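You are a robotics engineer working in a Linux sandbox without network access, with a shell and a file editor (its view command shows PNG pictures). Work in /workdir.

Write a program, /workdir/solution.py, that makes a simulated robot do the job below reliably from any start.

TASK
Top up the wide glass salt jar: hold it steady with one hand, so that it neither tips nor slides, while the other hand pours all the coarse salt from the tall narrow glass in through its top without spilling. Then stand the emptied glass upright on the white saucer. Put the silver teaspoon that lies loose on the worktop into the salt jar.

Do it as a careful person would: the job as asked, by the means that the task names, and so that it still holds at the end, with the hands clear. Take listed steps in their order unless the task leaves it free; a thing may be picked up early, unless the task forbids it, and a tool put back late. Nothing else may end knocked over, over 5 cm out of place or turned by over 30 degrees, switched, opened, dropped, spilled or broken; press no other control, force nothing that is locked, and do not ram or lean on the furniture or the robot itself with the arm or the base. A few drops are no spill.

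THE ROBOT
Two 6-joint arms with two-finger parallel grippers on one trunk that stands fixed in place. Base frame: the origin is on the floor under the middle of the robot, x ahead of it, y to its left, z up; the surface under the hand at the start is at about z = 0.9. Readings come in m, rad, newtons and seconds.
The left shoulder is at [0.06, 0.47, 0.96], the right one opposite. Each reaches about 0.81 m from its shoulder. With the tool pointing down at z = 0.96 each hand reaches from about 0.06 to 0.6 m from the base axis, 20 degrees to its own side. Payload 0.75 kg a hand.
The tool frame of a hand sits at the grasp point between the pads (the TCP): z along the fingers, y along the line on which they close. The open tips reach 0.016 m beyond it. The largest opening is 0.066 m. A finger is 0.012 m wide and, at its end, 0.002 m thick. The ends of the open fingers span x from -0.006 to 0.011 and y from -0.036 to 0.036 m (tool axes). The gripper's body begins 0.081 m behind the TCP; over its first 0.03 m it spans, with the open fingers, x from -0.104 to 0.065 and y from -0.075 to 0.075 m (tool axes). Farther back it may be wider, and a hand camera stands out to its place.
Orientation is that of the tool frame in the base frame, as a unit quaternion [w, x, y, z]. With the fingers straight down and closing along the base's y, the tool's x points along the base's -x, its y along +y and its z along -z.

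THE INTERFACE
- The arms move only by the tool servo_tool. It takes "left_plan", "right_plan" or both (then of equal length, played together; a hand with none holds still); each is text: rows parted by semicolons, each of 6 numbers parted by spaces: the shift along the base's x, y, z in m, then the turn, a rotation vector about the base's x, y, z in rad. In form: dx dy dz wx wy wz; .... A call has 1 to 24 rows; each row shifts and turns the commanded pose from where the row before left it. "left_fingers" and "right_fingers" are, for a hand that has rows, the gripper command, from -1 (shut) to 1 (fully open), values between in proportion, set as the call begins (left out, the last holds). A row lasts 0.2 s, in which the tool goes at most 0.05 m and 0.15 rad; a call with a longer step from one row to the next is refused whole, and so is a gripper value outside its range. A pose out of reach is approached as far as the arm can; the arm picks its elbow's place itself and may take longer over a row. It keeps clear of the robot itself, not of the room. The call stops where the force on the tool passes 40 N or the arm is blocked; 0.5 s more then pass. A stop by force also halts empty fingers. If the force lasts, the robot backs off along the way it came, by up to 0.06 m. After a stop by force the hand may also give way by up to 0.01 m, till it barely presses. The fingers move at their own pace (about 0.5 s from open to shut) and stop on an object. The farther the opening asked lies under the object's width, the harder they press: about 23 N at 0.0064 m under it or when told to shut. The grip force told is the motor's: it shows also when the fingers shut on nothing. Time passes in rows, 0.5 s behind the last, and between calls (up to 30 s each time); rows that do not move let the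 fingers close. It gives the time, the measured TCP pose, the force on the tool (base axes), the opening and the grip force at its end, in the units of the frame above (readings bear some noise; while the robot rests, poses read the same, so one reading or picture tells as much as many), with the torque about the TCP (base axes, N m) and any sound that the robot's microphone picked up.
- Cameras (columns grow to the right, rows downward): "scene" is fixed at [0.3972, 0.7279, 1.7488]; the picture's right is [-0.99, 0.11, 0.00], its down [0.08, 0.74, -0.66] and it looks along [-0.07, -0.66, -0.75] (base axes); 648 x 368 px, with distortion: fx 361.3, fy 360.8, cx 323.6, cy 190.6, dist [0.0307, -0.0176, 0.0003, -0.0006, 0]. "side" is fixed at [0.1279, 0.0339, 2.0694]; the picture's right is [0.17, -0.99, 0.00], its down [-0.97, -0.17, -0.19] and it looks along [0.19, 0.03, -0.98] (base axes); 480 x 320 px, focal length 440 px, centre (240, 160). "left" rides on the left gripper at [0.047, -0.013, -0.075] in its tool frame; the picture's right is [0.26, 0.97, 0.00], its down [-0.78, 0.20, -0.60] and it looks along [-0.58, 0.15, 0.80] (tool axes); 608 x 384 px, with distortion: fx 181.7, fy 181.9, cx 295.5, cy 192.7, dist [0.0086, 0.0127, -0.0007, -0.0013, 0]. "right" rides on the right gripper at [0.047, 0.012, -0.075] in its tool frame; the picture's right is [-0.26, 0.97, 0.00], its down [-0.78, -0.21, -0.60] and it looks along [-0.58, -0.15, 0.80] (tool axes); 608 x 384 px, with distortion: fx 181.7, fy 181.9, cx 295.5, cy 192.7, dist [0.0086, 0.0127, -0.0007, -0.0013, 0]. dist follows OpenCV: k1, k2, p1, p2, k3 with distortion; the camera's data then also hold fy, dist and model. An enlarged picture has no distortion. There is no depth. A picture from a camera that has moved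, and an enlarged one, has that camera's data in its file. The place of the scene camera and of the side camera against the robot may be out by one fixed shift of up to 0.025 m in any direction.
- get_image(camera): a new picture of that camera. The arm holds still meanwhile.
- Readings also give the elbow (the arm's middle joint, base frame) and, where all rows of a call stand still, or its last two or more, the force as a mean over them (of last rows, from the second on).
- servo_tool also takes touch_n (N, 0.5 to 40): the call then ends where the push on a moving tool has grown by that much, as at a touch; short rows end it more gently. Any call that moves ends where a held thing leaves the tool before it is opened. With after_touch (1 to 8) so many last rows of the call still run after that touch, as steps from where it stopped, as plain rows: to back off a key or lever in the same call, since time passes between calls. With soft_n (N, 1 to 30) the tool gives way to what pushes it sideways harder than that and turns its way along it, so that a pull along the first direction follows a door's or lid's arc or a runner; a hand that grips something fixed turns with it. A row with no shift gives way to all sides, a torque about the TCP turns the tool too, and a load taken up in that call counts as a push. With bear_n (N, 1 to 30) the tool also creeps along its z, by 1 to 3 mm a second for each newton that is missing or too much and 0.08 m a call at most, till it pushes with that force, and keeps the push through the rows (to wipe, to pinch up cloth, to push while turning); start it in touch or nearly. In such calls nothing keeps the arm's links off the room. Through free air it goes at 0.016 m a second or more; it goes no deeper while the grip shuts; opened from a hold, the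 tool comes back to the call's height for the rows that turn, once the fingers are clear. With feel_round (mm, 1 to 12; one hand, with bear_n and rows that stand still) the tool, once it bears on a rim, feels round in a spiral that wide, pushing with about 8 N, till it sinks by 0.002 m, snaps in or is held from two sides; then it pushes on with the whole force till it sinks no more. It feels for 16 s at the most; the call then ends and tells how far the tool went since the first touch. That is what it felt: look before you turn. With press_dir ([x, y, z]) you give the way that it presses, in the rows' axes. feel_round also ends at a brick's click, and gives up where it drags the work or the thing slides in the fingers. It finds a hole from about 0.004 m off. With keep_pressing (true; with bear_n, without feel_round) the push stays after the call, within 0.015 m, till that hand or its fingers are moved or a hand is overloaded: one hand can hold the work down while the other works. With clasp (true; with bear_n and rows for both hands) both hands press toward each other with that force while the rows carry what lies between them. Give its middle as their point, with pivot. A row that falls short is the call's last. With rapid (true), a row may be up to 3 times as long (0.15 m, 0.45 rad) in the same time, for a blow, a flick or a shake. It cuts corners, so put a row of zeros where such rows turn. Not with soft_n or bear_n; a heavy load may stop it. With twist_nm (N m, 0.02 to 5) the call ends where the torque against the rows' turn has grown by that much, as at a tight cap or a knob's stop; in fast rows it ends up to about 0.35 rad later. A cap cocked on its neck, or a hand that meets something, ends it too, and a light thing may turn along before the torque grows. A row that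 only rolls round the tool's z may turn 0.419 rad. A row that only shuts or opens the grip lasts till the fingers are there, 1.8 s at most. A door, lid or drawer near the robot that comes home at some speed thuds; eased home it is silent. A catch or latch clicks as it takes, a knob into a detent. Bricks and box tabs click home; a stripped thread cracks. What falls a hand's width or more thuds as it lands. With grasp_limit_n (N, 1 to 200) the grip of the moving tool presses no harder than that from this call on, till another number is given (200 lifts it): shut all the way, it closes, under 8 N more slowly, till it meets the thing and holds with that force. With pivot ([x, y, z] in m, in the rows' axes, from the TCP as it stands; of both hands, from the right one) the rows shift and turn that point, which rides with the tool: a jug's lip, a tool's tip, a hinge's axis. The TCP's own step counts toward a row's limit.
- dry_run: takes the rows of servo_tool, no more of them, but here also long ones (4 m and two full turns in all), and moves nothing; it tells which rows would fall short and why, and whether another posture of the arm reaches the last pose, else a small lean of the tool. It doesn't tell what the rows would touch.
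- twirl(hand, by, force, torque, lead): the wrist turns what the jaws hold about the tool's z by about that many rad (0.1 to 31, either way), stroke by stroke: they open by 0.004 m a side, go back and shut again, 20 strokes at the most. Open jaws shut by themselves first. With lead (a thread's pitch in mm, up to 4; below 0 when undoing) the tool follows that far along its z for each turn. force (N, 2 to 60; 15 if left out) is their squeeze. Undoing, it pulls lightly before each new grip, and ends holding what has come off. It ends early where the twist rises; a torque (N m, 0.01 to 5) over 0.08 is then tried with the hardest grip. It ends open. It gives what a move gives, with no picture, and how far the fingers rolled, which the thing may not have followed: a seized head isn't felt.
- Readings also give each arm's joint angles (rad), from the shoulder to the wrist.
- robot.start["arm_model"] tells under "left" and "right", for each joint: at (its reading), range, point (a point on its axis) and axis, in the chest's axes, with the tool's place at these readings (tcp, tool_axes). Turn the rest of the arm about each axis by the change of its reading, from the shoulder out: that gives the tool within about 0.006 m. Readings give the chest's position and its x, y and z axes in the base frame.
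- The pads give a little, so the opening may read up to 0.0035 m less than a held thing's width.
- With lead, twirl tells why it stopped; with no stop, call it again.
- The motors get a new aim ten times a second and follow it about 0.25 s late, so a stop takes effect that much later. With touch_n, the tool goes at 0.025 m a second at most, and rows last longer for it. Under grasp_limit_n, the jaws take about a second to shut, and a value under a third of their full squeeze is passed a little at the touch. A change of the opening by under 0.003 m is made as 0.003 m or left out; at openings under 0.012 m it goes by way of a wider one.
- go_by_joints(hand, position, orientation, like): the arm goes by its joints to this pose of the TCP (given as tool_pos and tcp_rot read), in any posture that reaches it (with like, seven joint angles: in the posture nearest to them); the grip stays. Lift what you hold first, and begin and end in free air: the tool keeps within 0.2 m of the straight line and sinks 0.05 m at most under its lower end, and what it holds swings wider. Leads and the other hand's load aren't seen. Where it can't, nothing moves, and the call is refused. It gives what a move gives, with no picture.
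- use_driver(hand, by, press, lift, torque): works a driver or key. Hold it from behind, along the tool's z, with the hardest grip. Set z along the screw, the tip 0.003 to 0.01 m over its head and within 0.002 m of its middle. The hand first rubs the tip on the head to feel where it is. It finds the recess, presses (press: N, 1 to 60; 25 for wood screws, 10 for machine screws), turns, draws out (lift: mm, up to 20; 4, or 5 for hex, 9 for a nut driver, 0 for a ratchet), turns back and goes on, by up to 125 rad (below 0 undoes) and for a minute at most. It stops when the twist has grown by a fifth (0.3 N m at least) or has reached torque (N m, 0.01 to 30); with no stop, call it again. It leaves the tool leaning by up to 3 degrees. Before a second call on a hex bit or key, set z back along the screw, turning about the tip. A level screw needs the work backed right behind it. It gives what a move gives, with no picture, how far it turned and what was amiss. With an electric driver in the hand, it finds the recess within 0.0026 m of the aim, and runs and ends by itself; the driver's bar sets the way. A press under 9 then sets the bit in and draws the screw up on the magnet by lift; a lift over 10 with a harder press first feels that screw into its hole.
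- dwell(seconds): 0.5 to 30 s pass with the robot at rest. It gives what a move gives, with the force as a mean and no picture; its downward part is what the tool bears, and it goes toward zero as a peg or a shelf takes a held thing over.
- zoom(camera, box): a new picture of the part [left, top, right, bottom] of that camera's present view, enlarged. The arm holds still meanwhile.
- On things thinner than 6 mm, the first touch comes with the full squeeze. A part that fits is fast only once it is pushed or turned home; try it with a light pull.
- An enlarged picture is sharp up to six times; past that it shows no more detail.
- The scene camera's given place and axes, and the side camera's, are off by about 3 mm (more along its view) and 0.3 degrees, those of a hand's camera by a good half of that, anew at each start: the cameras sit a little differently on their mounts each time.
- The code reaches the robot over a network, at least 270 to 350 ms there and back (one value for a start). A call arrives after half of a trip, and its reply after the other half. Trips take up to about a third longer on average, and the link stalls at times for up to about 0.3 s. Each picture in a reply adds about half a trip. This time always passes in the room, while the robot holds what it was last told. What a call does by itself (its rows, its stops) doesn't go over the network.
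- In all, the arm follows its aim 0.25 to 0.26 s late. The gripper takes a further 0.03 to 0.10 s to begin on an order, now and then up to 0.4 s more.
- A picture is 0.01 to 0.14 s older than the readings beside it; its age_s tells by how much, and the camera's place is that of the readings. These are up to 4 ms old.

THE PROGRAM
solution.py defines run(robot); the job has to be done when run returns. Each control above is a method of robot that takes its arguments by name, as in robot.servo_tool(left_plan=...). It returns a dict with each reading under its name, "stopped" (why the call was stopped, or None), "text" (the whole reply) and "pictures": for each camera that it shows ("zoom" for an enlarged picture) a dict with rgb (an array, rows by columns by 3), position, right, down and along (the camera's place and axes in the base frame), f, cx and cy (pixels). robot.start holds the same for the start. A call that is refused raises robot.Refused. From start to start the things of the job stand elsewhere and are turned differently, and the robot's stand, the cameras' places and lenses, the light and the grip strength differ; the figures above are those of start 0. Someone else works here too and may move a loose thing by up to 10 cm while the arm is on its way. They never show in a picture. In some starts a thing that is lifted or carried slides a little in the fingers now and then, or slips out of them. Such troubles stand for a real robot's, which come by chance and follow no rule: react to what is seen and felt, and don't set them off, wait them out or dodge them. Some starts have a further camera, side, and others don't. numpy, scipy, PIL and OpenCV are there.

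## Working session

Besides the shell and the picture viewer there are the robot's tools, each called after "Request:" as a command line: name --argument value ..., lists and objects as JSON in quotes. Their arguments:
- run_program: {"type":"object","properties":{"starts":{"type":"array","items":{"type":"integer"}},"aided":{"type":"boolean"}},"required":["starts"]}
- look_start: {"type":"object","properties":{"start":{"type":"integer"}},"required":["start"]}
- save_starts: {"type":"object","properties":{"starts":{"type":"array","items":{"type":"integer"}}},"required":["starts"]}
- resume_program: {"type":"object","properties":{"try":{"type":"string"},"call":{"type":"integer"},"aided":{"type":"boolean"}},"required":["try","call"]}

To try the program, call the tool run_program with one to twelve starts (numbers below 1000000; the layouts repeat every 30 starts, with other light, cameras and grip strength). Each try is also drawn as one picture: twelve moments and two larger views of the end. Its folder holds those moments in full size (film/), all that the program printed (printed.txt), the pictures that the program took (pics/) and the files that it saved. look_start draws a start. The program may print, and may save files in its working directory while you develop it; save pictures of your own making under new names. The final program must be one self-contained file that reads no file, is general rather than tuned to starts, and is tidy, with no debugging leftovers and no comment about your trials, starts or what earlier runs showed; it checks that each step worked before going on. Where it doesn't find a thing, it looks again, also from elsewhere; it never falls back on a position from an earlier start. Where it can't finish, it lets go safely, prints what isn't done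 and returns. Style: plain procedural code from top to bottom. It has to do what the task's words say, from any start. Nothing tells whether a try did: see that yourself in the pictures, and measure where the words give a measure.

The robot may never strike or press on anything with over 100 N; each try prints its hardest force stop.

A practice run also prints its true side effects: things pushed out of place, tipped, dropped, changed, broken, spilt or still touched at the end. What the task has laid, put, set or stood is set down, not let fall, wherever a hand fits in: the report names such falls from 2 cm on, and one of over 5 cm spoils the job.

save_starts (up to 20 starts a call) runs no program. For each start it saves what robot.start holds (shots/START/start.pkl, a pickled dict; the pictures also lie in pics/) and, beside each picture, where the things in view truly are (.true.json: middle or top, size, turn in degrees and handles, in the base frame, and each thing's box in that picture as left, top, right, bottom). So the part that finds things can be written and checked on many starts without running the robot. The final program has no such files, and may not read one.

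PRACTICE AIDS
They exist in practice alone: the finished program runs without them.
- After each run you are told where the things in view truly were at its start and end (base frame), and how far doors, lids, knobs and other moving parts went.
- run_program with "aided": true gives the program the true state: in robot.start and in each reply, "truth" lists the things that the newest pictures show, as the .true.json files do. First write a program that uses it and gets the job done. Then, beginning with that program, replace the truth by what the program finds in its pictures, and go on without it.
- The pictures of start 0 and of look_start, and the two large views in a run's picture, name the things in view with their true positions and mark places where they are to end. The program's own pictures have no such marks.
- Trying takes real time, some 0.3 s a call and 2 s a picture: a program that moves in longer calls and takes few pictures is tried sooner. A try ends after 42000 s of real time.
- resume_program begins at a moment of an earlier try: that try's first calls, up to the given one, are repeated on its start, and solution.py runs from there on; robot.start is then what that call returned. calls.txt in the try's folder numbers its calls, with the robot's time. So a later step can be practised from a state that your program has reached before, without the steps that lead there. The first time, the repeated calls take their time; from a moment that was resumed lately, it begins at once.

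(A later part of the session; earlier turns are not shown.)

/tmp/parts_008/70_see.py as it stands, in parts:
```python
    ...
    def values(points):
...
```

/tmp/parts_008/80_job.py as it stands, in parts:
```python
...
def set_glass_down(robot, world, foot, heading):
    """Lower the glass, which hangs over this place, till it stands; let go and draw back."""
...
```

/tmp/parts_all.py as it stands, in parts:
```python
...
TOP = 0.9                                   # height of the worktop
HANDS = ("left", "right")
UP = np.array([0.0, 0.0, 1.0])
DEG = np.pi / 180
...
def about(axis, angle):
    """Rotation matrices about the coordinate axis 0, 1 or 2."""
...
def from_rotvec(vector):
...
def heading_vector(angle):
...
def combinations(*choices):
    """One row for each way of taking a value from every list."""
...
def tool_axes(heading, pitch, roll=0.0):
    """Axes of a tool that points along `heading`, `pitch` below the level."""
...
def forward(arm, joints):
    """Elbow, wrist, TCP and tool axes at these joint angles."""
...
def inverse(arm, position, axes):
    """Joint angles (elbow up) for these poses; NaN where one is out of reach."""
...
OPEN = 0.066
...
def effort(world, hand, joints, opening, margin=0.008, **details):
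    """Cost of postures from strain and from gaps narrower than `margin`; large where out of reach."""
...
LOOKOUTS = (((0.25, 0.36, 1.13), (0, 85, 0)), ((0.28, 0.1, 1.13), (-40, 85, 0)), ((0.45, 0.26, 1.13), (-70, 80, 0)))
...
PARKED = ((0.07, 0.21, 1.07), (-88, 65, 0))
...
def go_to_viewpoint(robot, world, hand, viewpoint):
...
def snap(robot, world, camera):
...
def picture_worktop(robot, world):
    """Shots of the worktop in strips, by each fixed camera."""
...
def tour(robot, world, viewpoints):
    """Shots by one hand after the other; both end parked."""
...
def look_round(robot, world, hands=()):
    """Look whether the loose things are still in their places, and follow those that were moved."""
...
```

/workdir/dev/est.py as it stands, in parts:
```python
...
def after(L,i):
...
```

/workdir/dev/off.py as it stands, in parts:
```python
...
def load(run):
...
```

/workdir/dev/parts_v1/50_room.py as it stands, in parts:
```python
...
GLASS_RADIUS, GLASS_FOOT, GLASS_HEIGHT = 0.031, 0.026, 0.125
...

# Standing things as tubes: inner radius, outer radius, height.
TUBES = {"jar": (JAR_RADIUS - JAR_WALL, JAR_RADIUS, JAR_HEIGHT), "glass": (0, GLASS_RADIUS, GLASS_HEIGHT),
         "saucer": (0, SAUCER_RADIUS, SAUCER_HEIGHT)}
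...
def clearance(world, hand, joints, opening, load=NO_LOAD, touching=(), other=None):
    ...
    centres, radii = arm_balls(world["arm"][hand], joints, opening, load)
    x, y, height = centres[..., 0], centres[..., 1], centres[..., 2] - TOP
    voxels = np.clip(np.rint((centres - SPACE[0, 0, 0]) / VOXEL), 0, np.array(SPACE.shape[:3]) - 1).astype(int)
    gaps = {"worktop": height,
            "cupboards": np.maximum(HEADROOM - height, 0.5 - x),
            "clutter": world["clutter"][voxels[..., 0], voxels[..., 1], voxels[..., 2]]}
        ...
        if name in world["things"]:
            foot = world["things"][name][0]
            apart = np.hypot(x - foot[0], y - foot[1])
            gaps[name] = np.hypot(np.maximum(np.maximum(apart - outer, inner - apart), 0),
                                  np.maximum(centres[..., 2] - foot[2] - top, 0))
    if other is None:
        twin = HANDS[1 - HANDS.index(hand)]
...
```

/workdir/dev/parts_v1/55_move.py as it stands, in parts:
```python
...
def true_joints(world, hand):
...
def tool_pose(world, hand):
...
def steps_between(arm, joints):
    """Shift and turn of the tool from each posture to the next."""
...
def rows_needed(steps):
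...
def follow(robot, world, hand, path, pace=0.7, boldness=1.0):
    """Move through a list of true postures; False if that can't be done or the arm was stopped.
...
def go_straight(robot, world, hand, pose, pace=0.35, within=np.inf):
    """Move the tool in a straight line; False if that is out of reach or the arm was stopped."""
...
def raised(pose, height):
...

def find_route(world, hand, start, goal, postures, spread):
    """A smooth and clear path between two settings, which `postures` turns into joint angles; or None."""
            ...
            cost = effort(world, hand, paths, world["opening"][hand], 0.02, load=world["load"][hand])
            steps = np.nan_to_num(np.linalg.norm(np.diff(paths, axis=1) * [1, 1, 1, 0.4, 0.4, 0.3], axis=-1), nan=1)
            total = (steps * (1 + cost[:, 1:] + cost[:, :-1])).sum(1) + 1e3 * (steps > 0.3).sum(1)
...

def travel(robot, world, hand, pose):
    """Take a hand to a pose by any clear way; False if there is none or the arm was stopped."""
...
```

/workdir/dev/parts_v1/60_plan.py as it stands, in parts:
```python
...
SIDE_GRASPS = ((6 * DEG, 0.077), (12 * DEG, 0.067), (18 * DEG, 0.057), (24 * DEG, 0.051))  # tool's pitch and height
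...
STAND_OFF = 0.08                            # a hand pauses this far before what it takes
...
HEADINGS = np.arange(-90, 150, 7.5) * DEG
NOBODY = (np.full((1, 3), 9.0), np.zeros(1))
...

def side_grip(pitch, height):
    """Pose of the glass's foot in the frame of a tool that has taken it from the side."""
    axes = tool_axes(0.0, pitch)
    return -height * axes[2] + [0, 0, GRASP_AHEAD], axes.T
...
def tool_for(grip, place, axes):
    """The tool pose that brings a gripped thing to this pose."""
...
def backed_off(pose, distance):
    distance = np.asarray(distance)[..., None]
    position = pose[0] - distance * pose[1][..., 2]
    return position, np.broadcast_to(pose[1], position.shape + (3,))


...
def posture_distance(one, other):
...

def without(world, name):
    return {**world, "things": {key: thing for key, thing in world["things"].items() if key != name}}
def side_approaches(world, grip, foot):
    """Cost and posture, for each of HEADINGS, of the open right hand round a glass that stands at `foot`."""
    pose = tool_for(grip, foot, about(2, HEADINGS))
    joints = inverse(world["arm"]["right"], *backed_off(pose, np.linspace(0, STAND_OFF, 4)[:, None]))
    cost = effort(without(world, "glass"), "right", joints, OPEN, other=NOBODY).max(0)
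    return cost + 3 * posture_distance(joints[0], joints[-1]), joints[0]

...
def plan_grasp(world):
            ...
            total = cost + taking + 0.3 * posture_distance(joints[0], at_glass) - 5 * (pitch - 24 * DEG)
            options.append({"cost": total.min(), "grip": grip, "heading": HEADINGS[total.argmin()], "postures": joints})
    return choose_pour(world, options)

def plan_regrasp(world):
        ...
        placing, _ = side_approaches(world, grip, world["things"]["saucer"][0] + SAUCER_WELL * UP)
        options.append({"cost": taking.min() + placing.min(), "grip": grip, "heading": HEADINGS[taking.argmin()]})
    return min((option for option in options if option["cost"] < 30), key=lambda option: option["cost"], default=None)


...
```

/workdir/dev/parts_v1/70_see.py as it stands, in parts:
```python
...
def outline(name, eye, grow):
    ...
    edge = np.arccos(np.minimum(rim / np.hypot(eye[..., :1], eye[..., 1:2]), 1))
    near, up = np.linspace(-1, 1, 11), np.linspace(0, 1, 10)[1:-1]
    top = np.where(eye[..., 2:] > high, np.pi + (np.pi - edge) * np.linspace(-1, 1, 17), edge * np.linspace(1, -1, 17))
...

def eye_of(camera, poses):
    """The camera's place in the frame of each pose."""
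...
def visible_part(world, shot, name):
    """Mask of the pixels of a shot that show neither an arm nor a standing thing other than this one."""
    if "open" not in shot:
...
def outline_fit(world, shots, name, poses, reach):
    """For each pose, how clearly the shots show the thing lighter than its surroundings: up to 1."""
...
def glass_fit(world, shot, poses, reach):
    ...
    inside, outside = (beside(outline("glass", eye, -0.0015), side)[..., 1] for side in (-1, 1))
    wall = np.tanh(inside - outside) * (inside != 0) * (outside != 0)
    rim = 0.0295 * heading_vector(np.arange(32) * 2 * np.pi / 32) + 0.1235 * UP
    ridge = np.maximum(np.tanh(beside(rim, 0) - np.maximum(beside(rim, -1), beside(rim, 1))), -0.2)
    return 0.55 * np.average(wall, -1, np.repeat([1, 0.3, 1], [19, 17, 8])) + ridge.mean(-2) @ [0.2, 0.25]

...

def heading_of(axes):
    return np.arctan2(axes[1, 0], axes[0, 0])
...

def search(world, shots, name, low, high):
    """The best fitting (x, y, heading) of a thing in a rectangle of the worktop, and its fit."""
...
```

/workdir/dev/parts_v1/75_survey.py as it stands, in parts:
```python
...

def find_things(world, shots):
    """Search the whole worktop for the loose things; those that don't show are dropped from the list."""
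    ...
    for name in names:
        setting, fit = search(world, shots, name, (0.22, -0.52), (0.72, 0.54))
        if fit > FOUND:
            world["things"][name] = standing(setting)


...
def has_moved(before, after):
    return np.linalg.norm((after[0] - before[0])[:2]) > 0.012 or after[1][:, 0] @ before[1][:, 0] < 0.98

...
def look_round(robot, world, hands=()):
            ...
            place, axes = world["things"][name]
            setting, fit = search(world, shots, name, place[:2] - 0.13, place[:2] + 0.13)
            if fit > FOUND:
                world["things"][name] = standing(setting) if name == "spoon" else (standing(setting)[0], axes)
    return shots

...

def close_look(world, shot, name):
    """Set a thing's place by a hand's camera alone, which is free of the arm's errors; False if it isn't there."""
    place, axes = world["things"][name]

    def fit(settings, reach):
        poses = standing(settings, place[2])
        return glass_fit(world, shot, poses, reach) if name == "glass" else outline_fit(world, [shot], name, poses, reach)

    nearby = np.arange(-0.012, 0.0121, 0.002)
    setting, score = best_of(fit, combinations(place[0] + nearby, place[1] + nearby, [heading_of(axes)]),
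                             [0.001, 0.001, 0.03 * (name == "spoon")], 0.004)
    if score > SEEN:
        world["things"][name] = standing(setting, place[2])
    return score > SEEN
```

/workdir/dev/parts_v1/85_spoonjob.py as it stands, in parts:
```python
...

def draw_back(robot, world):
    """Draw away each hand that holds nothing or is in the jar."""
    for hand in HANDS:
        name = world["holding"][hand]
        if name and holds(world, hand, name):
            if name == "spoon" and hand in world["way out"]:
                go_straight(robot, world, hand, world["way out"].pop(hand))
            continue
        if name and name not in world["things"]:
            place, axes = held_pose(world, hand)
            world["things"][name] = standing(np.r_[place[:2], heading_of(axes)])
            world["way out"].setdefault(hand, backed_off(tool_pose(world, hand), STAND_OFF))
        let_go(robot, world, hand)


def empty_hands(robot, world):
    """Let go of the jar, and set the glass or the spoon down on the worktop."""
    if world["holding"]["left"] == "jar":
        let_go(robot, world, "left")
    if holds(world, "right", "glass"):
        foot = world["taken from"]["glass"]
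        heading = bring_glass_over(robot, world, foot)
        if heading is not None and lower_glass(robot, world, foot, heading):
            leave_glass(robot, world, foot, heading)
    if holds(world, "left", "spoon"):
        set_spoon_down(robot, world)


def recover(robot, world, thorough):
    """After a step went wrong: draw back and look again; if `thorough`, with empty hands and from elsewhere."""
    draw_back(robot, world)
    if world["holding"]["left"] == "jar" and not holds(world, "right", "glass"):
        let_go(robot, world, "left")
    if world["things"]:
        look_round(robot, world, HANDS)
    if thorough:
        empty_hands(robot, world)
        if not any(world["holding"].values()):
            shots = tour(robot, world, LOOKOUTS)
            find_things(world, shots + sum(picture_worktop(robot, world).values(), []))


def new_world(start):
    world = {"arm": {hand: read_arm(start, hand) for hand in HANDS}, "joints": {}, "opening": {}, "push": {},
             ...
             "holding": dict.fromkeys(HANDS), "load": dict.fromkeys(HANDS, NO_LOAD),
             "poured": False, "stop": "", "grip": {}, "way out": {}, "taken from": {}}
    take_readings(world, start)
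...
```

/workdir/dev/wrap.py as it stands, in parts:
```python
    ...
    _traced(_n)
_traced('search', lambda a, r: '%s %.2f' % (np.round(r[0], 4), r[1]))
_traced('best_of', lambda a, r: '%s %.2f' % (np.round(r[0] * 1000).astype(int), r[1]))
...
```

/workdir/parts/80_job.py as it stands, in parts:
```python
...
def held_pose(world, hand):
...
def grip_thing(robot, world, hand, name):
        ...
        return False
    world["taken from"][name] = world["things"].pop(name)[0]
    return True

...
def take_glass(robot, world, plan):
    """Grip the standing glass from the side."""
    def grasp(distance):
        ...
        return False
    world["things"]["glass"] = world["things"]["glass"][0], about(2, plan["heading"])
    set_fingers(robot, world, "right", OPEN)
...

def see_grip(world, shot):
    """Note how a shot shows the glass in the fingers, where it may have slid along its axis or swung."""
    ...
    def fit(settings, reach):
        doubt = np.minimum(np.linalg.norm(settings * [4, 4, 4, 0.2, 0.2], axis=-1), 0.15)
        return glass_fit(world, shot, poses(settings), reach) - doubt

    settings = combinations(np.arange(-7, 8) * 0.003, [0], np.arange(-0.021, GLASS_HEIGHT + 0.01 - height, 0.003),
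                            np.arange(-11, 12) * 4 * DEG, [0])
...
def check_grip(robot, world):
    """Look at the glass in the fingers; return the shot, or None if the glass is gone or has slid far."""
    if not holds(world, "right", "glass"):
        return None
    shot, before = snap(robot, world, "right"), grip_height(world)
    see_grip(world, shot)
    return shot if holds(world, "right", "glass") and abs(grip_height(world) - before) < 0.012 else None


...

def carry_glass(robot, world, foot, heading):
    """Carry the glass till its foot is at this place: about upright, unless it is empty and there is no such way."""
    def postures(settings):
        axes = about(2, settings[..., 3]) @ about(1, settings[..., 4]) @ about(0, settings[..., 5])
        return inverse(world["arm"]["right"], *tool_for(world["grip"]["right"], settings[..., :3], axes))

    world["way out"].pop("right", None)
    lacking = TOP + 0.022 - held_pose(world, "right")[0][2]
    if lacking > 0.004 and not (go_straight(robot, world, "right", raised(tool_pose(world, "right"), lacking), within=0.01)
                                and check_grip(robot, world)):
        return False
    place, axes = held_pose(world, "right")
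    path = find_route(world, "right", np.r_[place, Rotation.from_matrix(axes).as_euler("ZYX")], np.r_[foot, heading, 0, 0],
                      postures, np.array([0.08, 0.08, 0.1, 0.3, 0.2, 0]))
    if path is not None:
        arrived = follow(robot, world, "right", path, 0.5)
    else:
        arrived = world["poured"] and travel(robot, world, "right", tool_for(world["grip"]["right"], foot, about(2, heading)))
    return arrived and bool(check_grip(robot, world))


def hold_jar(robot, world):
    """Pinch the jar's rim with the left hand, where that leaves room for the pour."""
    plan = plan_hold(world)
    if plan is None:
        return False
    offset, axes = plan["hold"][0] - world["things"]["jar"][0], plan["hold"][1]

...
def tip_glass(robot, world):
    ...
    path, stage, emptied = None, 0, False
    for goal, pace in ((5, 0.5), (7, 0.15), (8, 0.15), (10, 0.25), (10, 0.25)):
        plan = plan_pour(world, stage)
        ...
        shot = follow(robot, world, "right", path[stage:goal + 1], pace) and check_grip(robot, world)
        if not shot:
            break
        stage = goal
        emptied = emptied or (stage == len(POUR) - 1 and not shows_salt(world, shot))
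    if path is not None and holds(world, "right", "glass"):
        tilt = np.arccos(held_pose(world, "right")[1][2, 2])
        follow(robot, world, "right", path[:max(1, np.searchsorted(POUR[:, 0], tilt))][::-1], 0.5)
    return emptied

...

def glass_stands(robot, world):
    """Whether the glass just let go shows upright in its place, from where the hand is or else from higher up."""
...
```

View /workdir/v/m1.png

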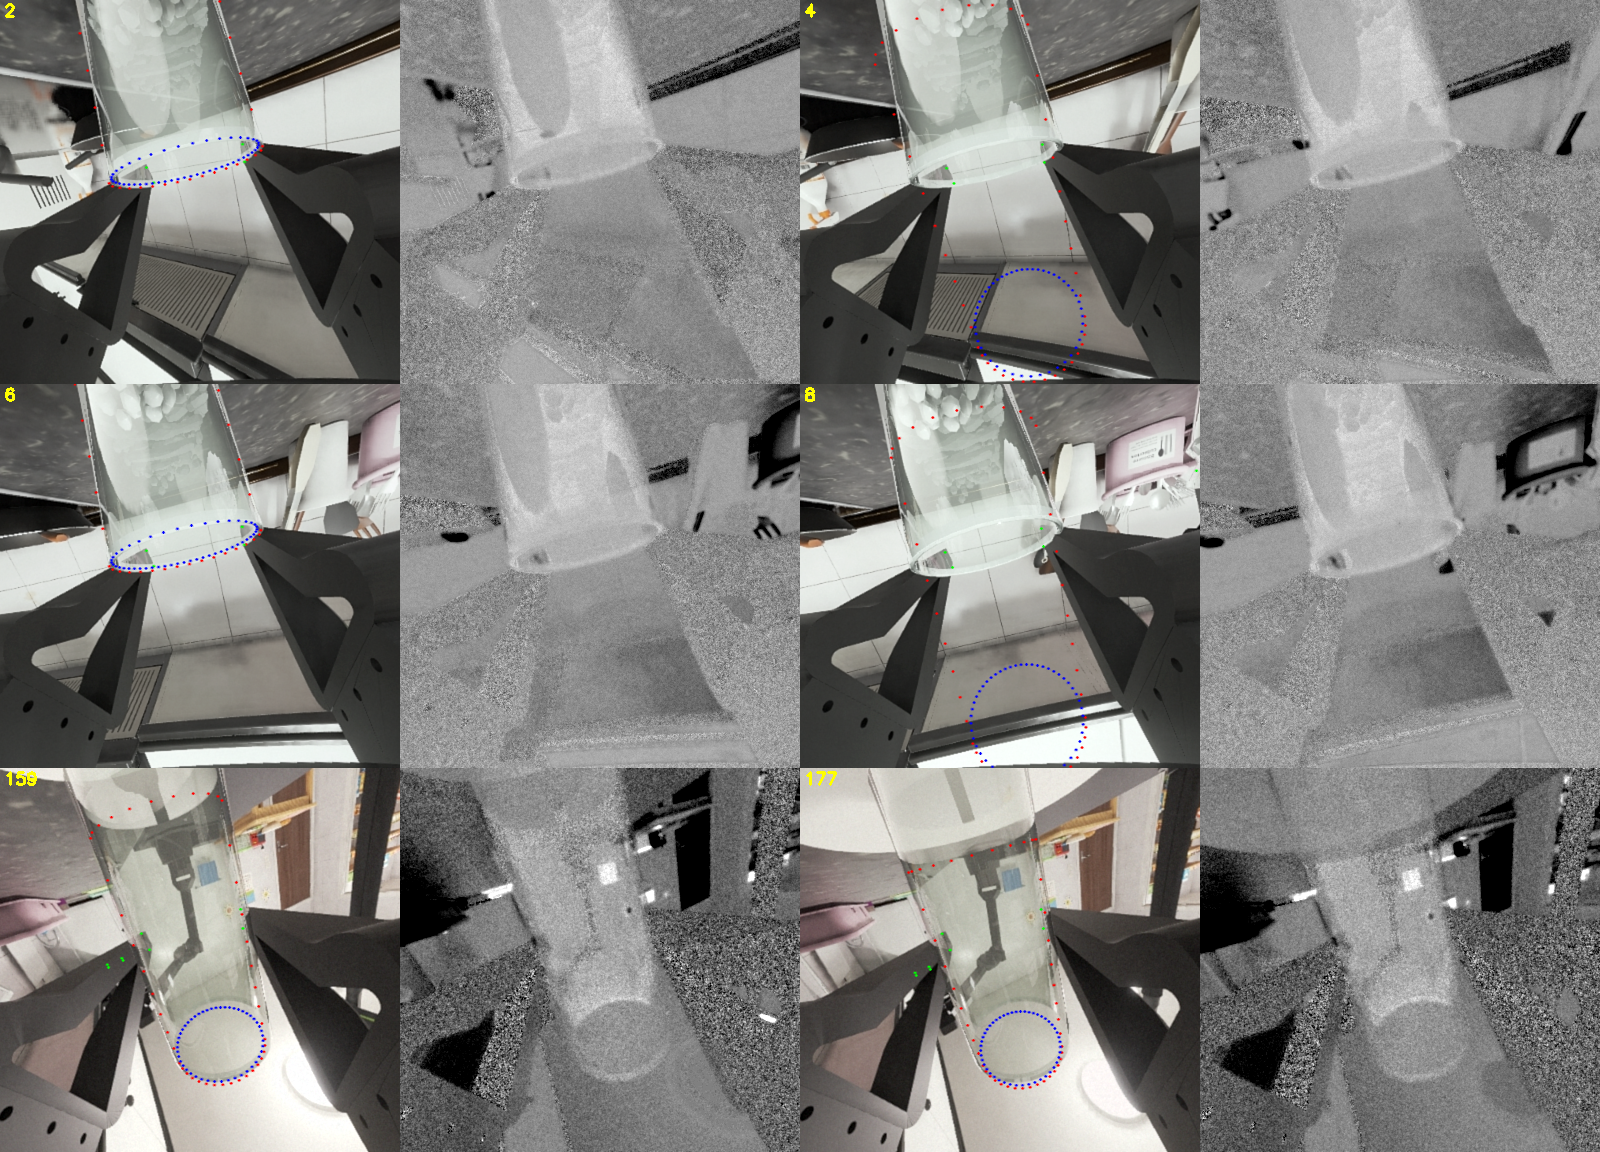

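```bash
cd /workdir; python3 - <<'E'
p='parts/70_see.py'; s=open(p).read()
s=s.replace('''    wall = np.tanh(inside - outside) * (inside != 0) * (outside != 0)
''','''    weight = np.repeat([1, 0.3, 1], [19, 17, 8]) * (inside != 0) * (outside != 0)
    wall = (weight * np.tanh(inside - outside)).sum(-1) / (0.8 * weight.sum(-1) + 6.5)
''').replace('''0.55 * np.average(wall, -1, np.repeat([1, 0.3, 1], [19, 17, 8])) + ridge''','''0.55 * wall + ridge''')
open(p,'w').write(s)
p='parts/80_job.py'; s=open(p).read()
s=s.replace('np.arange(-7, 8) * 0.003','np.arange(-11, 8) * 0.003')
s=s.replace('axis=-1), 0.15)','axis=-1), 0.12)')
open(p,'w').write(s)
E
cd dev; python3 sg.py 022_start12 $(cd ../runs; ls -d 015_*) > /tmp/a.txt & sleep 3; cd /workdir/dev; python3 sg.py $(cd ../runs; ls -d 020_* 009_*) > /tmp/b.txt; wait; cat /tmp/a.txt /tmp/b.txt
```

```text
022_start12 0.41[2 [ -22    0   81 -255  -41] tilt 17/18 e[3 5 0] old[]] 0.40[4 [ -22   -1   81 -247  -35] tilt 17/18 e[2 4 0] old[]] 0.45[6 [ -20    0   81 -265  -43] tilt 19/20 e[3 2 0] old[]] 0.37[8 [ -24   -1   81 -315  -44] tilt 23/24 e[1 2 0] old[]] 0.17[10 [  6  -1  -7 -10  39] tilt 4/88 e[-33 -20  98] old['end']] 1.7s
015_start0 0.75 0.53 0.67 0.73 0.70 0.60 0.66 0.79 0.82 0.76 1.6s
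015_start19 0.79 0.45 0.66 0.62 0.73 0.68 0.73 0.38[159 [   5    1   -3 -135   -7] tilt 8/2 e[1 4 2] old['0.34']] 0.40 0.35[177 [  -4    0   14 -113    8] tilt 8/0 e[0 4 0] old[]] 1.6s
015_start2 0.72 0.75 0.51 0.53 0.63 0.67 0.65 0.58 0.61 0.58 1.6s
015_start21 0.81 0.80 0.75 0.73 0.78 0.72 0.73 0.70 0.71 0.73 1.6s
015_start4 0.82 0.81 0.68 0.65 0.70 0.73 0.69 0.77[155 [   3   -2    3 -115    1] tilt 4/1 e[-1 -1 -4] old['0.78']] 0.66 0.68 0.67 1.6s
015_start8 0.82 0.72 0.71 0.77 0.76 0.72 0.76 0.72 0.76 0.79 1.5s
009_start1 0.75 0.77 0.67 0.69 0.72 0.64 0.69 0.61[156 [  4   2 -14 -53   1] tilt 2/0 e[-2 -1 -1] old['0.59']] 0.69 1.7s
009_start19 0.85 0.87 0.66 0.69 0.77 0.73 0.74 0.67 0.66 1.6s
009_start2 2.0s
009_start27 0.52 0.58 0.57 0.72 0.60 0.64[136 [ 2 -1 -8 89 33] tilt 152/151 e[-3  0 -3] old['0.56']] 0.61 0.63 0.65 1.5s
009_start5 0.83 0.57 0.69 0.71 0.74 0.63 0.62 0.82 0.80 1.6s
020_start10 0.81 0.86 0.71 0.70 0.77 0.68 0.66 0.73 0.73 0.70 1.6s
020_start11 0.81 0.86 0.63 0.66 0.75 0.73 0.75 0.67 0.64 0.62 1.5s
020_start12 0.80 1.6s
020_start14 0.80 0.62 0.74 0.73 0.75 0.77 0.74 0.53 0.54 0.51 1.5s
020_start15 0.77 0.82 0.68 0.72 0.73 0.66 0.69 0.69 0.72 0.66 1.5s
020_start16 0.81 0.84 0.78 0.75 0.77 0.72 0.73 0.82 0.82 0.81 1.6s
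020_start7 0.77 0.84 0.72 0.72 0.75 0.75 0.72 0.69 0.71 0.71 1.5s
020_start9 0.78 0.76 0.54 0.73 0.64 0.69 0.58 0.62 0.56 0.57 0.46 1.5s
```

```bash
cd /workdir; python3 - <<'E'
import re
def sub(p,*pairs):
    s=open(p).read()
    for a,b in pairs:
        assert s.count(a)==1,(p,a,s.count(a)); s=s.replace(a,b)
    open(p,'w').write(s)
def between(p,a,b,new):
    s=open(p).read(); i=s.index(a); j=s.index(b,i) if b else len(s); open(p,'w').write(s[:i]+new+s[j:])

sub('parts/50_room.py',('''            foot = world["things"][name][0]
            apart = np.hypot(x - foot[0], y - foot[1])
            gaps[name] = np.hypot(np.maximum(np.maximum(apart - outer, inner - apart), 0),
                                  np.maximum(centres[..., 2] - foot[2] - top, 0))
''','''            foot, axes = world["things"][name]
            local = (centres - foot) @ axes
            apart, along = np.hypot(local[..., 0], local[..., 1]), local[..., 2]
            gaps[name] = np.hypot(apart - np.clip(apart, inner, outer), along - np.clip(along, 0, top))
'''),('    x, y, height = centres[..., 0], centres[..., 1], centres[..., 2] - TOP\n','    height = centres[..., 2] - TOP\n'),
('0.5 - x)','0.5 - centres[..., 0])'),('# Standing things as tubes','# The round things as tubes'))

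between('parts/70_see.py','    near, up = np.linspace','def eye_of','''    arc, wide, up = np.linspace(-1, 1, 11), np.linspace(-1, 1, 17), np.linspace(0, 1, 10)[1:-1]
    bottom = np.where(eye[..., 2:] > low, edge * arc, np.pi - (np.pi - edge) * arc)
    top = np.where(eye[..., 2:] > high, np.pi + (np.pi - edge) * wide, -edge * wide)
    azimuth = np.concatenate([bottom, edge + 0 * up, top, -edge + 0 * up], -1) + np.arctan2(eye[..., 1:2], eye[..., :1])
    share = np.r_[0 * arc, up, np.ones(17), up[::-1]][:, None]
    return ((foot + grow + share * (rim - foot)) * heading_vector(azimuth)
            + (low + share * (high - low) + (2 * share - 1) * grow / 2) * UP)


''')
sub('parts/70_see.py',('''def heading_of(axes):''','''def fallen(settings):
    """Poses of the glass on its side, with its middle at (x, y) and its mouth toward the heading."""
    middle, axes = standing(settings, TOP + 0.028)
    axes = axes @ about(1, 88 * DEG)
    return middle - GLASS_HEIGHT / 2 * axes[..., 2], axes


def has_fallen(world, name):
    return name in world["things"] and world["things"][name][1][2, 2] < 0.5


def heading_of(axes):'''))
between('parts/70_see.py','def search(',None,'''def search(world, shots, name, low, high, posed=standing):
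    """The best fitting pose of a thing in a rectangle of the worktop, and its fit."""
    def fit(settings, reach):
        return outline_fit(world, shots, name, posed(settings), reach)

    def lone_fit(settings, reach):
        """A light strip that runs on beyond either end is no spoon."""
        along = 0.11 * heading_vector(settings[:, 2])
        beyond = np.maximum(fit(settings + along, reach), fit(settings - along, reach))
        return fit(settings, reach) - np.maximum(beyond, 0)

    lying = name == "spoon" or posed is fallen
    headings = np.arange(30 if lying else 1) * 12 * DEG
    settings = combinations(*(np.arange(a, b, 0.01) for a, b in zip(low, high)), headings)
    for other in set(TUBES) & set(world["things"]) - {name}:
        if {name, other} != {"glass", "saucer"} and not has_fallen(world, other):
            apart = np.linalg.norm(settings[:, :2] - world["things"][other][0][:2], axis=1)
            settings = settings[apart > TUBES[other][1] + TUBES.get(name, (0, 0))[1] - 0.015]
    rough = np.concatenate([fit(part, 0.008) for part in np.array_split(settings, len(settings) // 8000 + 1)])
    setting, score = best_of(lone_fit if name == "spoon" else fit, settings[rough.argsort()[-1500:]],
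                             [0.004, 0.004, 0.08 * lying], 0.008)
    return posed(setting), score
''')
sub('parts/70_see.py',('nor a standing thing other than this one','nor the jar or the glass, unless that is the thing named'))
sub('parts/75_survey.py',('''def find_things(world, shots):''','''def locate(world, shots, name, low, high):
    """Search a rectangle of the worktop for a thing, and note its pose if it shows.  A handled glass may lie."""
    ways = (standing, fallen) if name == "glass" and "right" in world["way in"] else (standing,)
    pose, fit = max((search(world, shots, name, low, high, posed) for posed in ways), key=lambda found: found[1])
    if fit > FOUND:
        world["things"][name] = pose


def find_things(world, shots):'''.replace('"right" in world["way in"]','"right" in world["grip"]')),
('''        setting, fit = search(world, shots, name, (0.22, -0.52), (0.72, 0.54))
        if fit > FOUND:
            world["things"][name] = standing(setting)
''','''        locate(world, shots, name, (0.22, -0.52), (0.72, 0.54))
'''),
('''after[1][:, 0] @ before[1][:, 0] < 0.98''','''np.trace(after[1].T @ before[1]) < 2.96'''),
('''            setting, fit = search(world, shots, name, place[:2] - 0.13, place[:2] + 0.13)
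            if fit > FOUND:
                world["things"][name] = standing(setting) if name == "spoon" else (standing(setting)[0], axes)
''','''            locate(world, shots, name, place[:2] - 0.13, place[:2] + 0.13)
            if name != "spoon" and axes[2, 2] > 0.5 and not has_fallen(world, name):
                world["things"][name] = world["things"][name][0], axes
'''))
between('parts/75_survey.py','def close_look(',None,'''def close_look(world, shot, name):
    """Set a thing's pose by a hand's camera alone, which is free of the arm's errors.

    False if it isn't there, or if it is the fallen glass and lies the other way round.
    """
    (place, axes), lies = world["things"][name], has_fallen(world, name)
    to_middle = GLASS_HEIGHT / 2 * axes[:, 2] * lies

    def poses(settings):
        turn = about(2, settings[..., 2])
        return place + settings * [1, 1, 0] + to_middle - turn @ to_middle, turn @ axes

    def fit(settings, reach):
        if name == "glass":
            return glass_fit(world, shot, poses(settings), reach)
        return outline_fit(world, [shot], name, poses(settings), reach)

    nearby, turns = np.arange(-6, 7) * 0.002, np.array([-5, 0, 5, 175, 180, 185] if lies else [0]) * DEG
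    setting, score = best_of(fit, combinations(nearby, nearby, turns),
                             [0.001, 0.001, 0.03 * (lies or name == "spoon")], 0.004)
    if score > SEEN:
        world["things"][name] = poses(setting)
    return score > SEEN and abs(setting[2]) < np.pi / 2
''')
E
sed -i "s|_traced('search', lambda a, r: '%s %.2f' % (np.round(r\[0\], 4), r\[1\]))|_traced('search', lambda a, r: '%s %s %.2f' % (np.round(r[0][0], 4), np.round(r[0][1][:, 2], 2), r[1]))|" dev/wrap.py
cd dev; cat > fl.py <<'E'
from off import *
L,world,shots=load('020_start12')
world['things']=dict(L[125][3]['things']); world['grip']={'right':1}
for idx in ((126,127,128,129),(126,127,128),(180,183,186,191,194,197,200,201,202,203,204,205),(180,183,186,191,194,197,200,201,202)):
    S=[shots[i] for i in idx]
    for posed in(standing,fallen):
        t=time.time(); p,f=search(world,S,'glass',(0.22,-0.52),(0.72,0.54),posed); print(len(idx),posed.__name__,np.round(p[0]+0.0625*p[1][:,2],3),p[1][:,2],'%.2f'%f,'%.0fs'%(time.time()-t))
    mid=p[0]+0.0625*p[1][:,2]; h=np.arctan2(p[1][1,2],p[1][0,2])
    print('  reversed %.2f'%refine(lambda s,r:outline_fit(world,S,'glass',fallen(s),r),np.r_[mid[:2],h+np.pi],[0.004,0.004,0.08])[1])
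for i in (127,138,161,191,194):
    print(i,['%.2f'%refine(lambda s,r:glass_fit(world,shots[i],fallen(s),r),np.r_[mid[:2],h+d],[0.003,0.003,0.05])[1] for d in (0,np.pi)])
E
python3 fl.py
```

```text
4 standing [ 0.36 -0.4   0.96] [0. 0. 1.] 0.41 0s
4 fallen [ 0.39 -0.05  0.93] [-1.   -0.06  0.03] 0.74 9s
  reversed 0.48
3 standing [ 0.21 -0.04  0.96] [0. 0. 1.] 0.35 0s
3 fallen [ 0.39 -0.05  0.93] [-1.   -0.06  0.03] 0.66 7s
  reversed 0.44
12 standing [ 0.4  -0.05  0.96] [0. 0. 1.] 0.27 1s
12 fallen [ 0.39 -0.05  0.93] [-1.   -0.06  0.03] 0.81 26s
  reversed 0.63
9 standing [ 0.21 -0.3   0.96] [0. 0. 1.] 0.25 1s
9 fallen [ 0.39 -0.05  0.93] [-1.   -0.05  0.03] 0.79 19s
  reversed 0.58
127 ['0.56', '0.21']
138 ['0.75', '0.26']
161 ['0.75', '0.32']
191 ['0.40', '0.33']
194 ['0.54', '0.34']
```

```bash
cd /workdir; cat > dev/ed.py <<'E'
def sub(p,*pairs):
    p='/workdir/parts/'+p; s=open(p).read()
    for a,b in pairs:
        assert s.count(a)==1,(p,a,s.count(a)); s=s.replace(a,b)
    open(p,'w').write(s)
def between(p,a,b,new):
    p='/workdir/parts/'+p; s=open(p).read(); i=s.index(a); j=s.index(b,i) if b else len(s); open(p,'w').write(s[:i]+new+s[j:])
def append(p,new): open('/workdir/parts/'+p,'a').write(new)
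E
cd dev; python3 - <<'E'
from ed import *
sub('55_move.py',('''def find_route(''','''def risk(world, hand, joints):
    """Cost of postures that carry a thing out over the worktop's edge, or tilt the glass while it has salt in it."""
    _, _, tcp, axes = forward(world["arm"][hand], joints)
    cost = np.exp((0.31 - tcp[..., 0]) / 0.03) * (len(world["load"][hand]) > 0)
    if world["holding"][hand] == "glass" and not world["poured"]:
        cost += np.exp((0.45 - axes[..., 2, :] @ world["grip"][hand][1][:, 2]) / 0.06)
    return np.minimum(np.nan_to_num(cost), 100)


def find_route('''),
('''            steps = np.nan_to_num(np.linalg.norm(np.diff(paths''','''            cost += risk(world, hand, paths)
            steps = np.nan_to_num(np.linalg.norm(np.diff(paths'''))
between('55_move.py','def travel(',None,'''def route_to(world, hand, pose):
    """Any clear path of a hand to a pose; or None."""
    joints = inverse(world["arm"][hand], *pose)
    if np.isfinite(joints).all():
        return find_route(world, hand, true_joints(world, hand), joints, lambda settings: settings,
                          np.array([0.3, 0.5, 0.5, 0.3, 0.5, 0.2]))


def travel(robot, world, hand, pose):
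    """Take a hand to a pose by any clear way; False if there is none or the arm was stopped."""
    path = route_to(world, hand, pose)
    return path is not None and follow(robot, world, hand, path)
''')
sub('60_plan.py',('def side_grip(pitch, height):','def side_grip(pitch, height, roll=0.0):'),('axes = tool_axes(0.0, pitch)','axes = tool_axes(0.0, pitch, roll)'),
('''    """Cost and posture, for each of HEADINGS, of the open right hand round a glass that stands at `foot`."""
    pose = tool_for(grip, foot, about(2, HEADINGS))
    joints = inverse(world["arm"]["right"], *backed_off(pose, np.linspace(0, STAND_OFF, 4)[:, None]))
''','''    """Cost and posture, for each of HEADINGS, of the open right hand round a glass that stands at `foot`."""
    pose = tool_for(grip, foot, about(2, HEADINGS))
    line = [backed_off(pose, distance)[0] for distance in np.linspace(0, STAND_OFF, 4)]
    joints = inverse(world["arm"]["right"], np.array(line), pose[1])
'''),
('''    distance = np.asarray(distance)[..., None]
    position = pose[0] - distance * pose[1][..., 2]
    return position, np.broadcast_to(pose[1], position.shape + (3,))
''','''    return pose[0] - distance * pose[1][..., 2], pose[1]
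'''),
('''            options.append({"cost": total.min(), "grip": grip, "heading": HEADINGS[total.argmin()], "postures": joints})
''','''            options.append({"cost": total.min(), "grip": grip, "spin": HEADINGS[total.argmin()], "postures": joints})
'''.replace('"spin": HEADINGS[total.argmin()], "postures": joints})','"postures": joints,\n                            "axes": about(2, HEADINGS[total.argmin()])})')),
('''        options.append({"cost": taking.min() + placing.min(), "grip": grip, "heading": HEADINGS[taking.argmin()]})
    return min((option for option in options if option["cost"] < 30), key=lambda option: option["cost"], default=None)
''','''        options.append({"cost": taking.min() + placing.min(), "grip": grip, "axes": about(2, HEADINGS[taking.argmin()])})
    return cheapest(options, 30)
'''),
('''def without(world''','''def cheapest(options, limit):
    return min((option for option in options if option["cost"] < limit), key=lambda option: option["cost"], default=None)


def without(world'''))
append('60_plan.py','''

def plan_glass_rest(world, grip, near):
    """An open spot near a place, on which the gripped glass can be stood and taken anew: its cost and place."""
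    spots = combinations(np.arange(0.34, 0.59, 0.04), np.arange(-0.38, 0.07, 0.04), [TOP])
    spots = np.vstack([[np.clip(near[0], 0.34, 0.62), near[1], TOP], spots])
    for name, room in (("jar", 0.13), ("saucer", 0.11), ("spoon", 0.11)):
        if name in world["things"]:
            spots = spots[np.linalg.norm(spots - world["things"][name][0], axis=1) > room]
    cost = sum(side_approaches(world, each, spots[:, None])[0].min(1) for each in (grip, side_grip(*SIDE_GRASPS[-1])))
    cost += 30 * np.linalg.norm((spots - near)[:, :2], axis=1)
    return cost.min(), spots[cost.argmin()]


def mouth_raised(pose):
    """The pose to which the fallen glass is lifted first, so that the salt runs back to its foot."""
    level = np.cross(pose[1][:, 2], UP)
    return pose[0] + 0.03 * UP, from_rotvec(35 * DEG * level / np.linalg.norm(level)) @ pose[1]


def plan_righting(world):
    """The best grasp of the fallen glass with which it can be lifted and stood up; or None."""
    foot, axes = world["things"]["glass"]
    options = []
    for pitch, roll in combinations(np.array([12, 24, 36, 48]) * DEG, [0, np.pi]):
        grip = side_grip(pitch, 0.06, roll)
        standing_up = plan_glass_rest(world, grip, foot)[0]
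        for spin in np.array([-12, 0, 12]) * DEG:
            spun = axes @ about(2, np.arctan2(-axes[2, 1], -axes[2, 0]) + spin)
            pose = tool_for(grip, foot, spun)
            way = [backed_off(pose, STAND_OFF), backed_off(pose, 0.04), pose, tool_for(grip, *mouth_raised((foot, spun)))]
            joints = np.array([inverse(world["arm"]["right"], *each) for each in way])
            taking = effort(without(world, "glass"), "right", joints, OPEN, 0.006, other=NOBODY).max()
            cost = taking + 3 * posture_distance(joints[1:], joints[:-1]).sum() + standing_up + abs(5 * spin) - pitch
            options.append({"cost": cost, "grip": grip, "axes": spun})
    return cheapest(options, 60)
''')
sub('80_job.py',('''    world["taken from"][name] = world["things"].pop(name)[0]
''','''    del world["things"][name]
'''),
('"""Grip the standing glass from the side."""','"""Grip the glass from the side."""'),
('about(2, plan["heading"])','plan["axes"]'),
('''def see_grip(''','''def well_gripped(world):
    return holds(world, "right", "glass") and grip_height(world) < 0.095


def see_grip('''),
('''    """Look at the glass in the fingers; return the shot, or None if the glass is gone or has slid far."""
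    if not holds(world, "right", "glass"):
        return None
    shot, before = snap(robot, world, "right"), grip_height(world)
    see_grip(world, shot)
    return shot if holds(world, "right", "glass") and abs(grip_height(world) - before) < 0.012 else None
''','''    """Look how the glass sits in the fingers; return the shot, or None if the glass is gone."""
    shot = snap(robot, world, "right")
    if holds(world, "right", "glass"):
        see_grip(world, shot)
        return shot
'''),
('''    for goal, pace in ((5, 0.5), (7, 0.15), (8, 0.15), (10, 0.25), (10, 0.25)):''','''    for goal, pace in ((1, 0.5), (3, 0.5), (5, 0.5), (7, 0.15), (8, 0.15), (10, 0.25), (10, 0.25)):'''),
('''        if not shot:
            break
''','''        if not (shot and well_gripped(world)):
            break
'''),
('''    if path is not None and holds(world, "right", "glass"):
        tilt = np.arccos(held_pose(world, "right")[1][2, 2])
''','''    tilt = np.arccos(held_pose(world, "right")[1][2, 2])
    if path is not None and (well_gripped(world) or holds(world, "right", "glass") and tilt > 60 * DEG):
'''),
('''def glass_stands(''','''def set_glass_down(robot, world):
    """Stand the gripped glass on an open part of the worktop."""
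    _, foot = plan_glass_rest(world, world["grip"]["right"], held_pose(world, "right")[0])
    heading = bring_glass_over(robot, world, foot)
    if heading is not None and lower_glass(robot, world, foot, heading):
        leave_glass(robot, world, foot, heading)


def right_glass(robot, world):
    """Pick up the fallen glass, mouth first, and stand it on the worktop."""
    if take_glass(robot, world, plan_righting(world)):
        lifted = tool_for(world["grip"]["right"], *mouth_raised(held_pose(world, "right")))
        if go_straight(robot, world, "right", lifted, 0.25) and check_grip(robot, world):
            set_glass_down(robot, world)


def glass_stands('''))
between('80_job.py','def carry_glass','def hold_jar','''def carry_glass(robot, world, foot, heading):
    """Carry the glass till it is upright with its foot at this place; False if it slides or slips out on the way."""
    def postures(settings):
        axes = about(2, settings[..., 3]) @ about(1, settings[..., 4]) @ about(0, settings[..., 5])
        return inverse(arm, *tool_for(world["grip"]["right"], settings[..., :3], axes))

    def goes_along(path):
        length = rows_needed(steps_between(arm, path)).sum()
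        return all(follow(robot, world, "right", stretch, 0.5) and check_grip(robot, world)
                   and abs(grip_height(world) - height) < 0.015
                   for stretch in np.array_split(path[1:], min(int(length / 1.5) + 1, len(path) - 1)))

    arm, height = world["arm"]["right"], grip_height(world)
    world["way out"].pop("right", None)
    lacking = TOP + 0.022 - held_pose(world, "right")[0][2]
    if lacking > 0.004 and not (go_straight(robot, world, "right", raised(tool_pose(world, "right"), lacking), within=0.01)
                                and check_grip(robot, world)):
        return False
    place, axes = held_pose(world, "right")
    path = find_route(world, "right", np.r_[place, Rotation.from_matrix(axes).as_euler("ZYX")], np.r_[foot, heading, 0, 0],
                      postures, np.array([0.08, 0.08, 0.1, 0.3, 0.2, 0]))
    if path is None:
        path = route_to(world, "right", tool_for(world["grip"]["right"], foot, about(2, heading)))
    return path is not None and goes_along(path)


''')
between('85_spoonjob.py','def draw_back','def new_world','''def draw_back(robot, world):
    """Draw away each hand that holds nothing or is in the jar; True if a thing has slipped out of one."""
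    slipped = False
    for hand in HANDS:
        name = world["holding"][hand]
        if name and holds(world, hand, name):
            if name == "spoon" and hand in world["way out"]:
                go_straight(robot, world, hand, world["way out"].pop(hand))
            continue
        if name and name not in world["things"]:
            place, axes = held_pose(world, hand)
            world["things"][name] = standing(np.r_[place[:2], heading_of(axes)])
            world["way out"].setdefault(hand, backed_off(tool_pose(world, hand), STAND_OFF))
            slipped = True
        let_go(robot, world, hand)
    return slipped


def empty_hands(robot, world):
    """Set the glass or the spoon down on the worktop, and let go of the jar."""
    if holds(world, "right", "glass"):
        set_glass_down(robot, world)
    if holds(world, "left", "spoon"):
        set_spoon_down(robot, world)
    if world["holding"]["left"] == "jar":
        let_go(robot, world, "left")
        go_to_viewpoint(robot, world, "left", PARKED)
    draw_back(robot, world)


def recover(robot, world, thorough):
    """After a step went wrong: draw back, look again, and stand up the glass if it has fallen.

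    If `thorough`, or if a thing has slipped out, the whole worktop is searched with empty hands.
    """
    thorough = draw_back(robot, world) or thorough
    if thorough or not (well_gripped(world) or holds(world, "left", "spoon")):
        empty_hands(robot, world)
    if thorough and not any(world["holding"].values()):
        shots = tour(robot, world, LOOKOUTS)
        find_things(world, shots + sum(picture_worktop(robot, world).values(), []))
    elif world["things"]:
        look_round(robot, world, HANDS)
    if has_fallen(world, "glass"):
        right_glass(robot, world)


''')
sub('85_spoonjob.py',(', "taken from": {}',''))
E
grep -n "backed_off\|taken from" ../parts/* *.py | cut -c1-170
```

```text
../parts/60_plan.py:40:def backed_off(pose, distance):
../parts/60_plan.py:73:    line = [backed_off(pose, distance)[0] for distance in np.linspace(0, STAND_OFF, 4)]
../parts/60_plan.py:194:            way = [backed_off(pose, STAND_OFF), backed_off(pose, 0.04), pose, tool_for(grip, *mouth_raised((foot, spun)))]
../parts/80_job.py:64:        return backed_off(tool_for(plan["grip"], *world["things"]["glass"]), distance)
../parts/80_job.py:230:    world["way out"]["right"] = backed_off(tool_pose(world, "right"), STAND_OFF)
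../parts/85_spoonjob.py:87:            world["way out"].setdefault(hand, backed_off(tool_pose(world, hand), STAND_OFF))
mk2.py:11:w={k:world[k] for k in ('arm','loose','poured','stop','way out','taken from','survey','push')}
mk2.py:15:    if e[3].get('things',{}).get('glass'): w['taken from']['glass']=e[3]['things']['glass'][0]
mktest.py:6:w={k:world[k] for k in ('arm','loose','poured','stop','way out','taken from','survey')}
x1.py:36:    pre=backed_off(pose,STAND_OFF)
x1.py:42:        go_straight(robot,world,'right',backed_off(pose,d)); err(world,'right',backed_off(pose,d),'in')
x1.py:73:    go_straight(robot,world,'right',backed_off(tool_pose(world,'right'),STAND_OFF),within=0.01)
```

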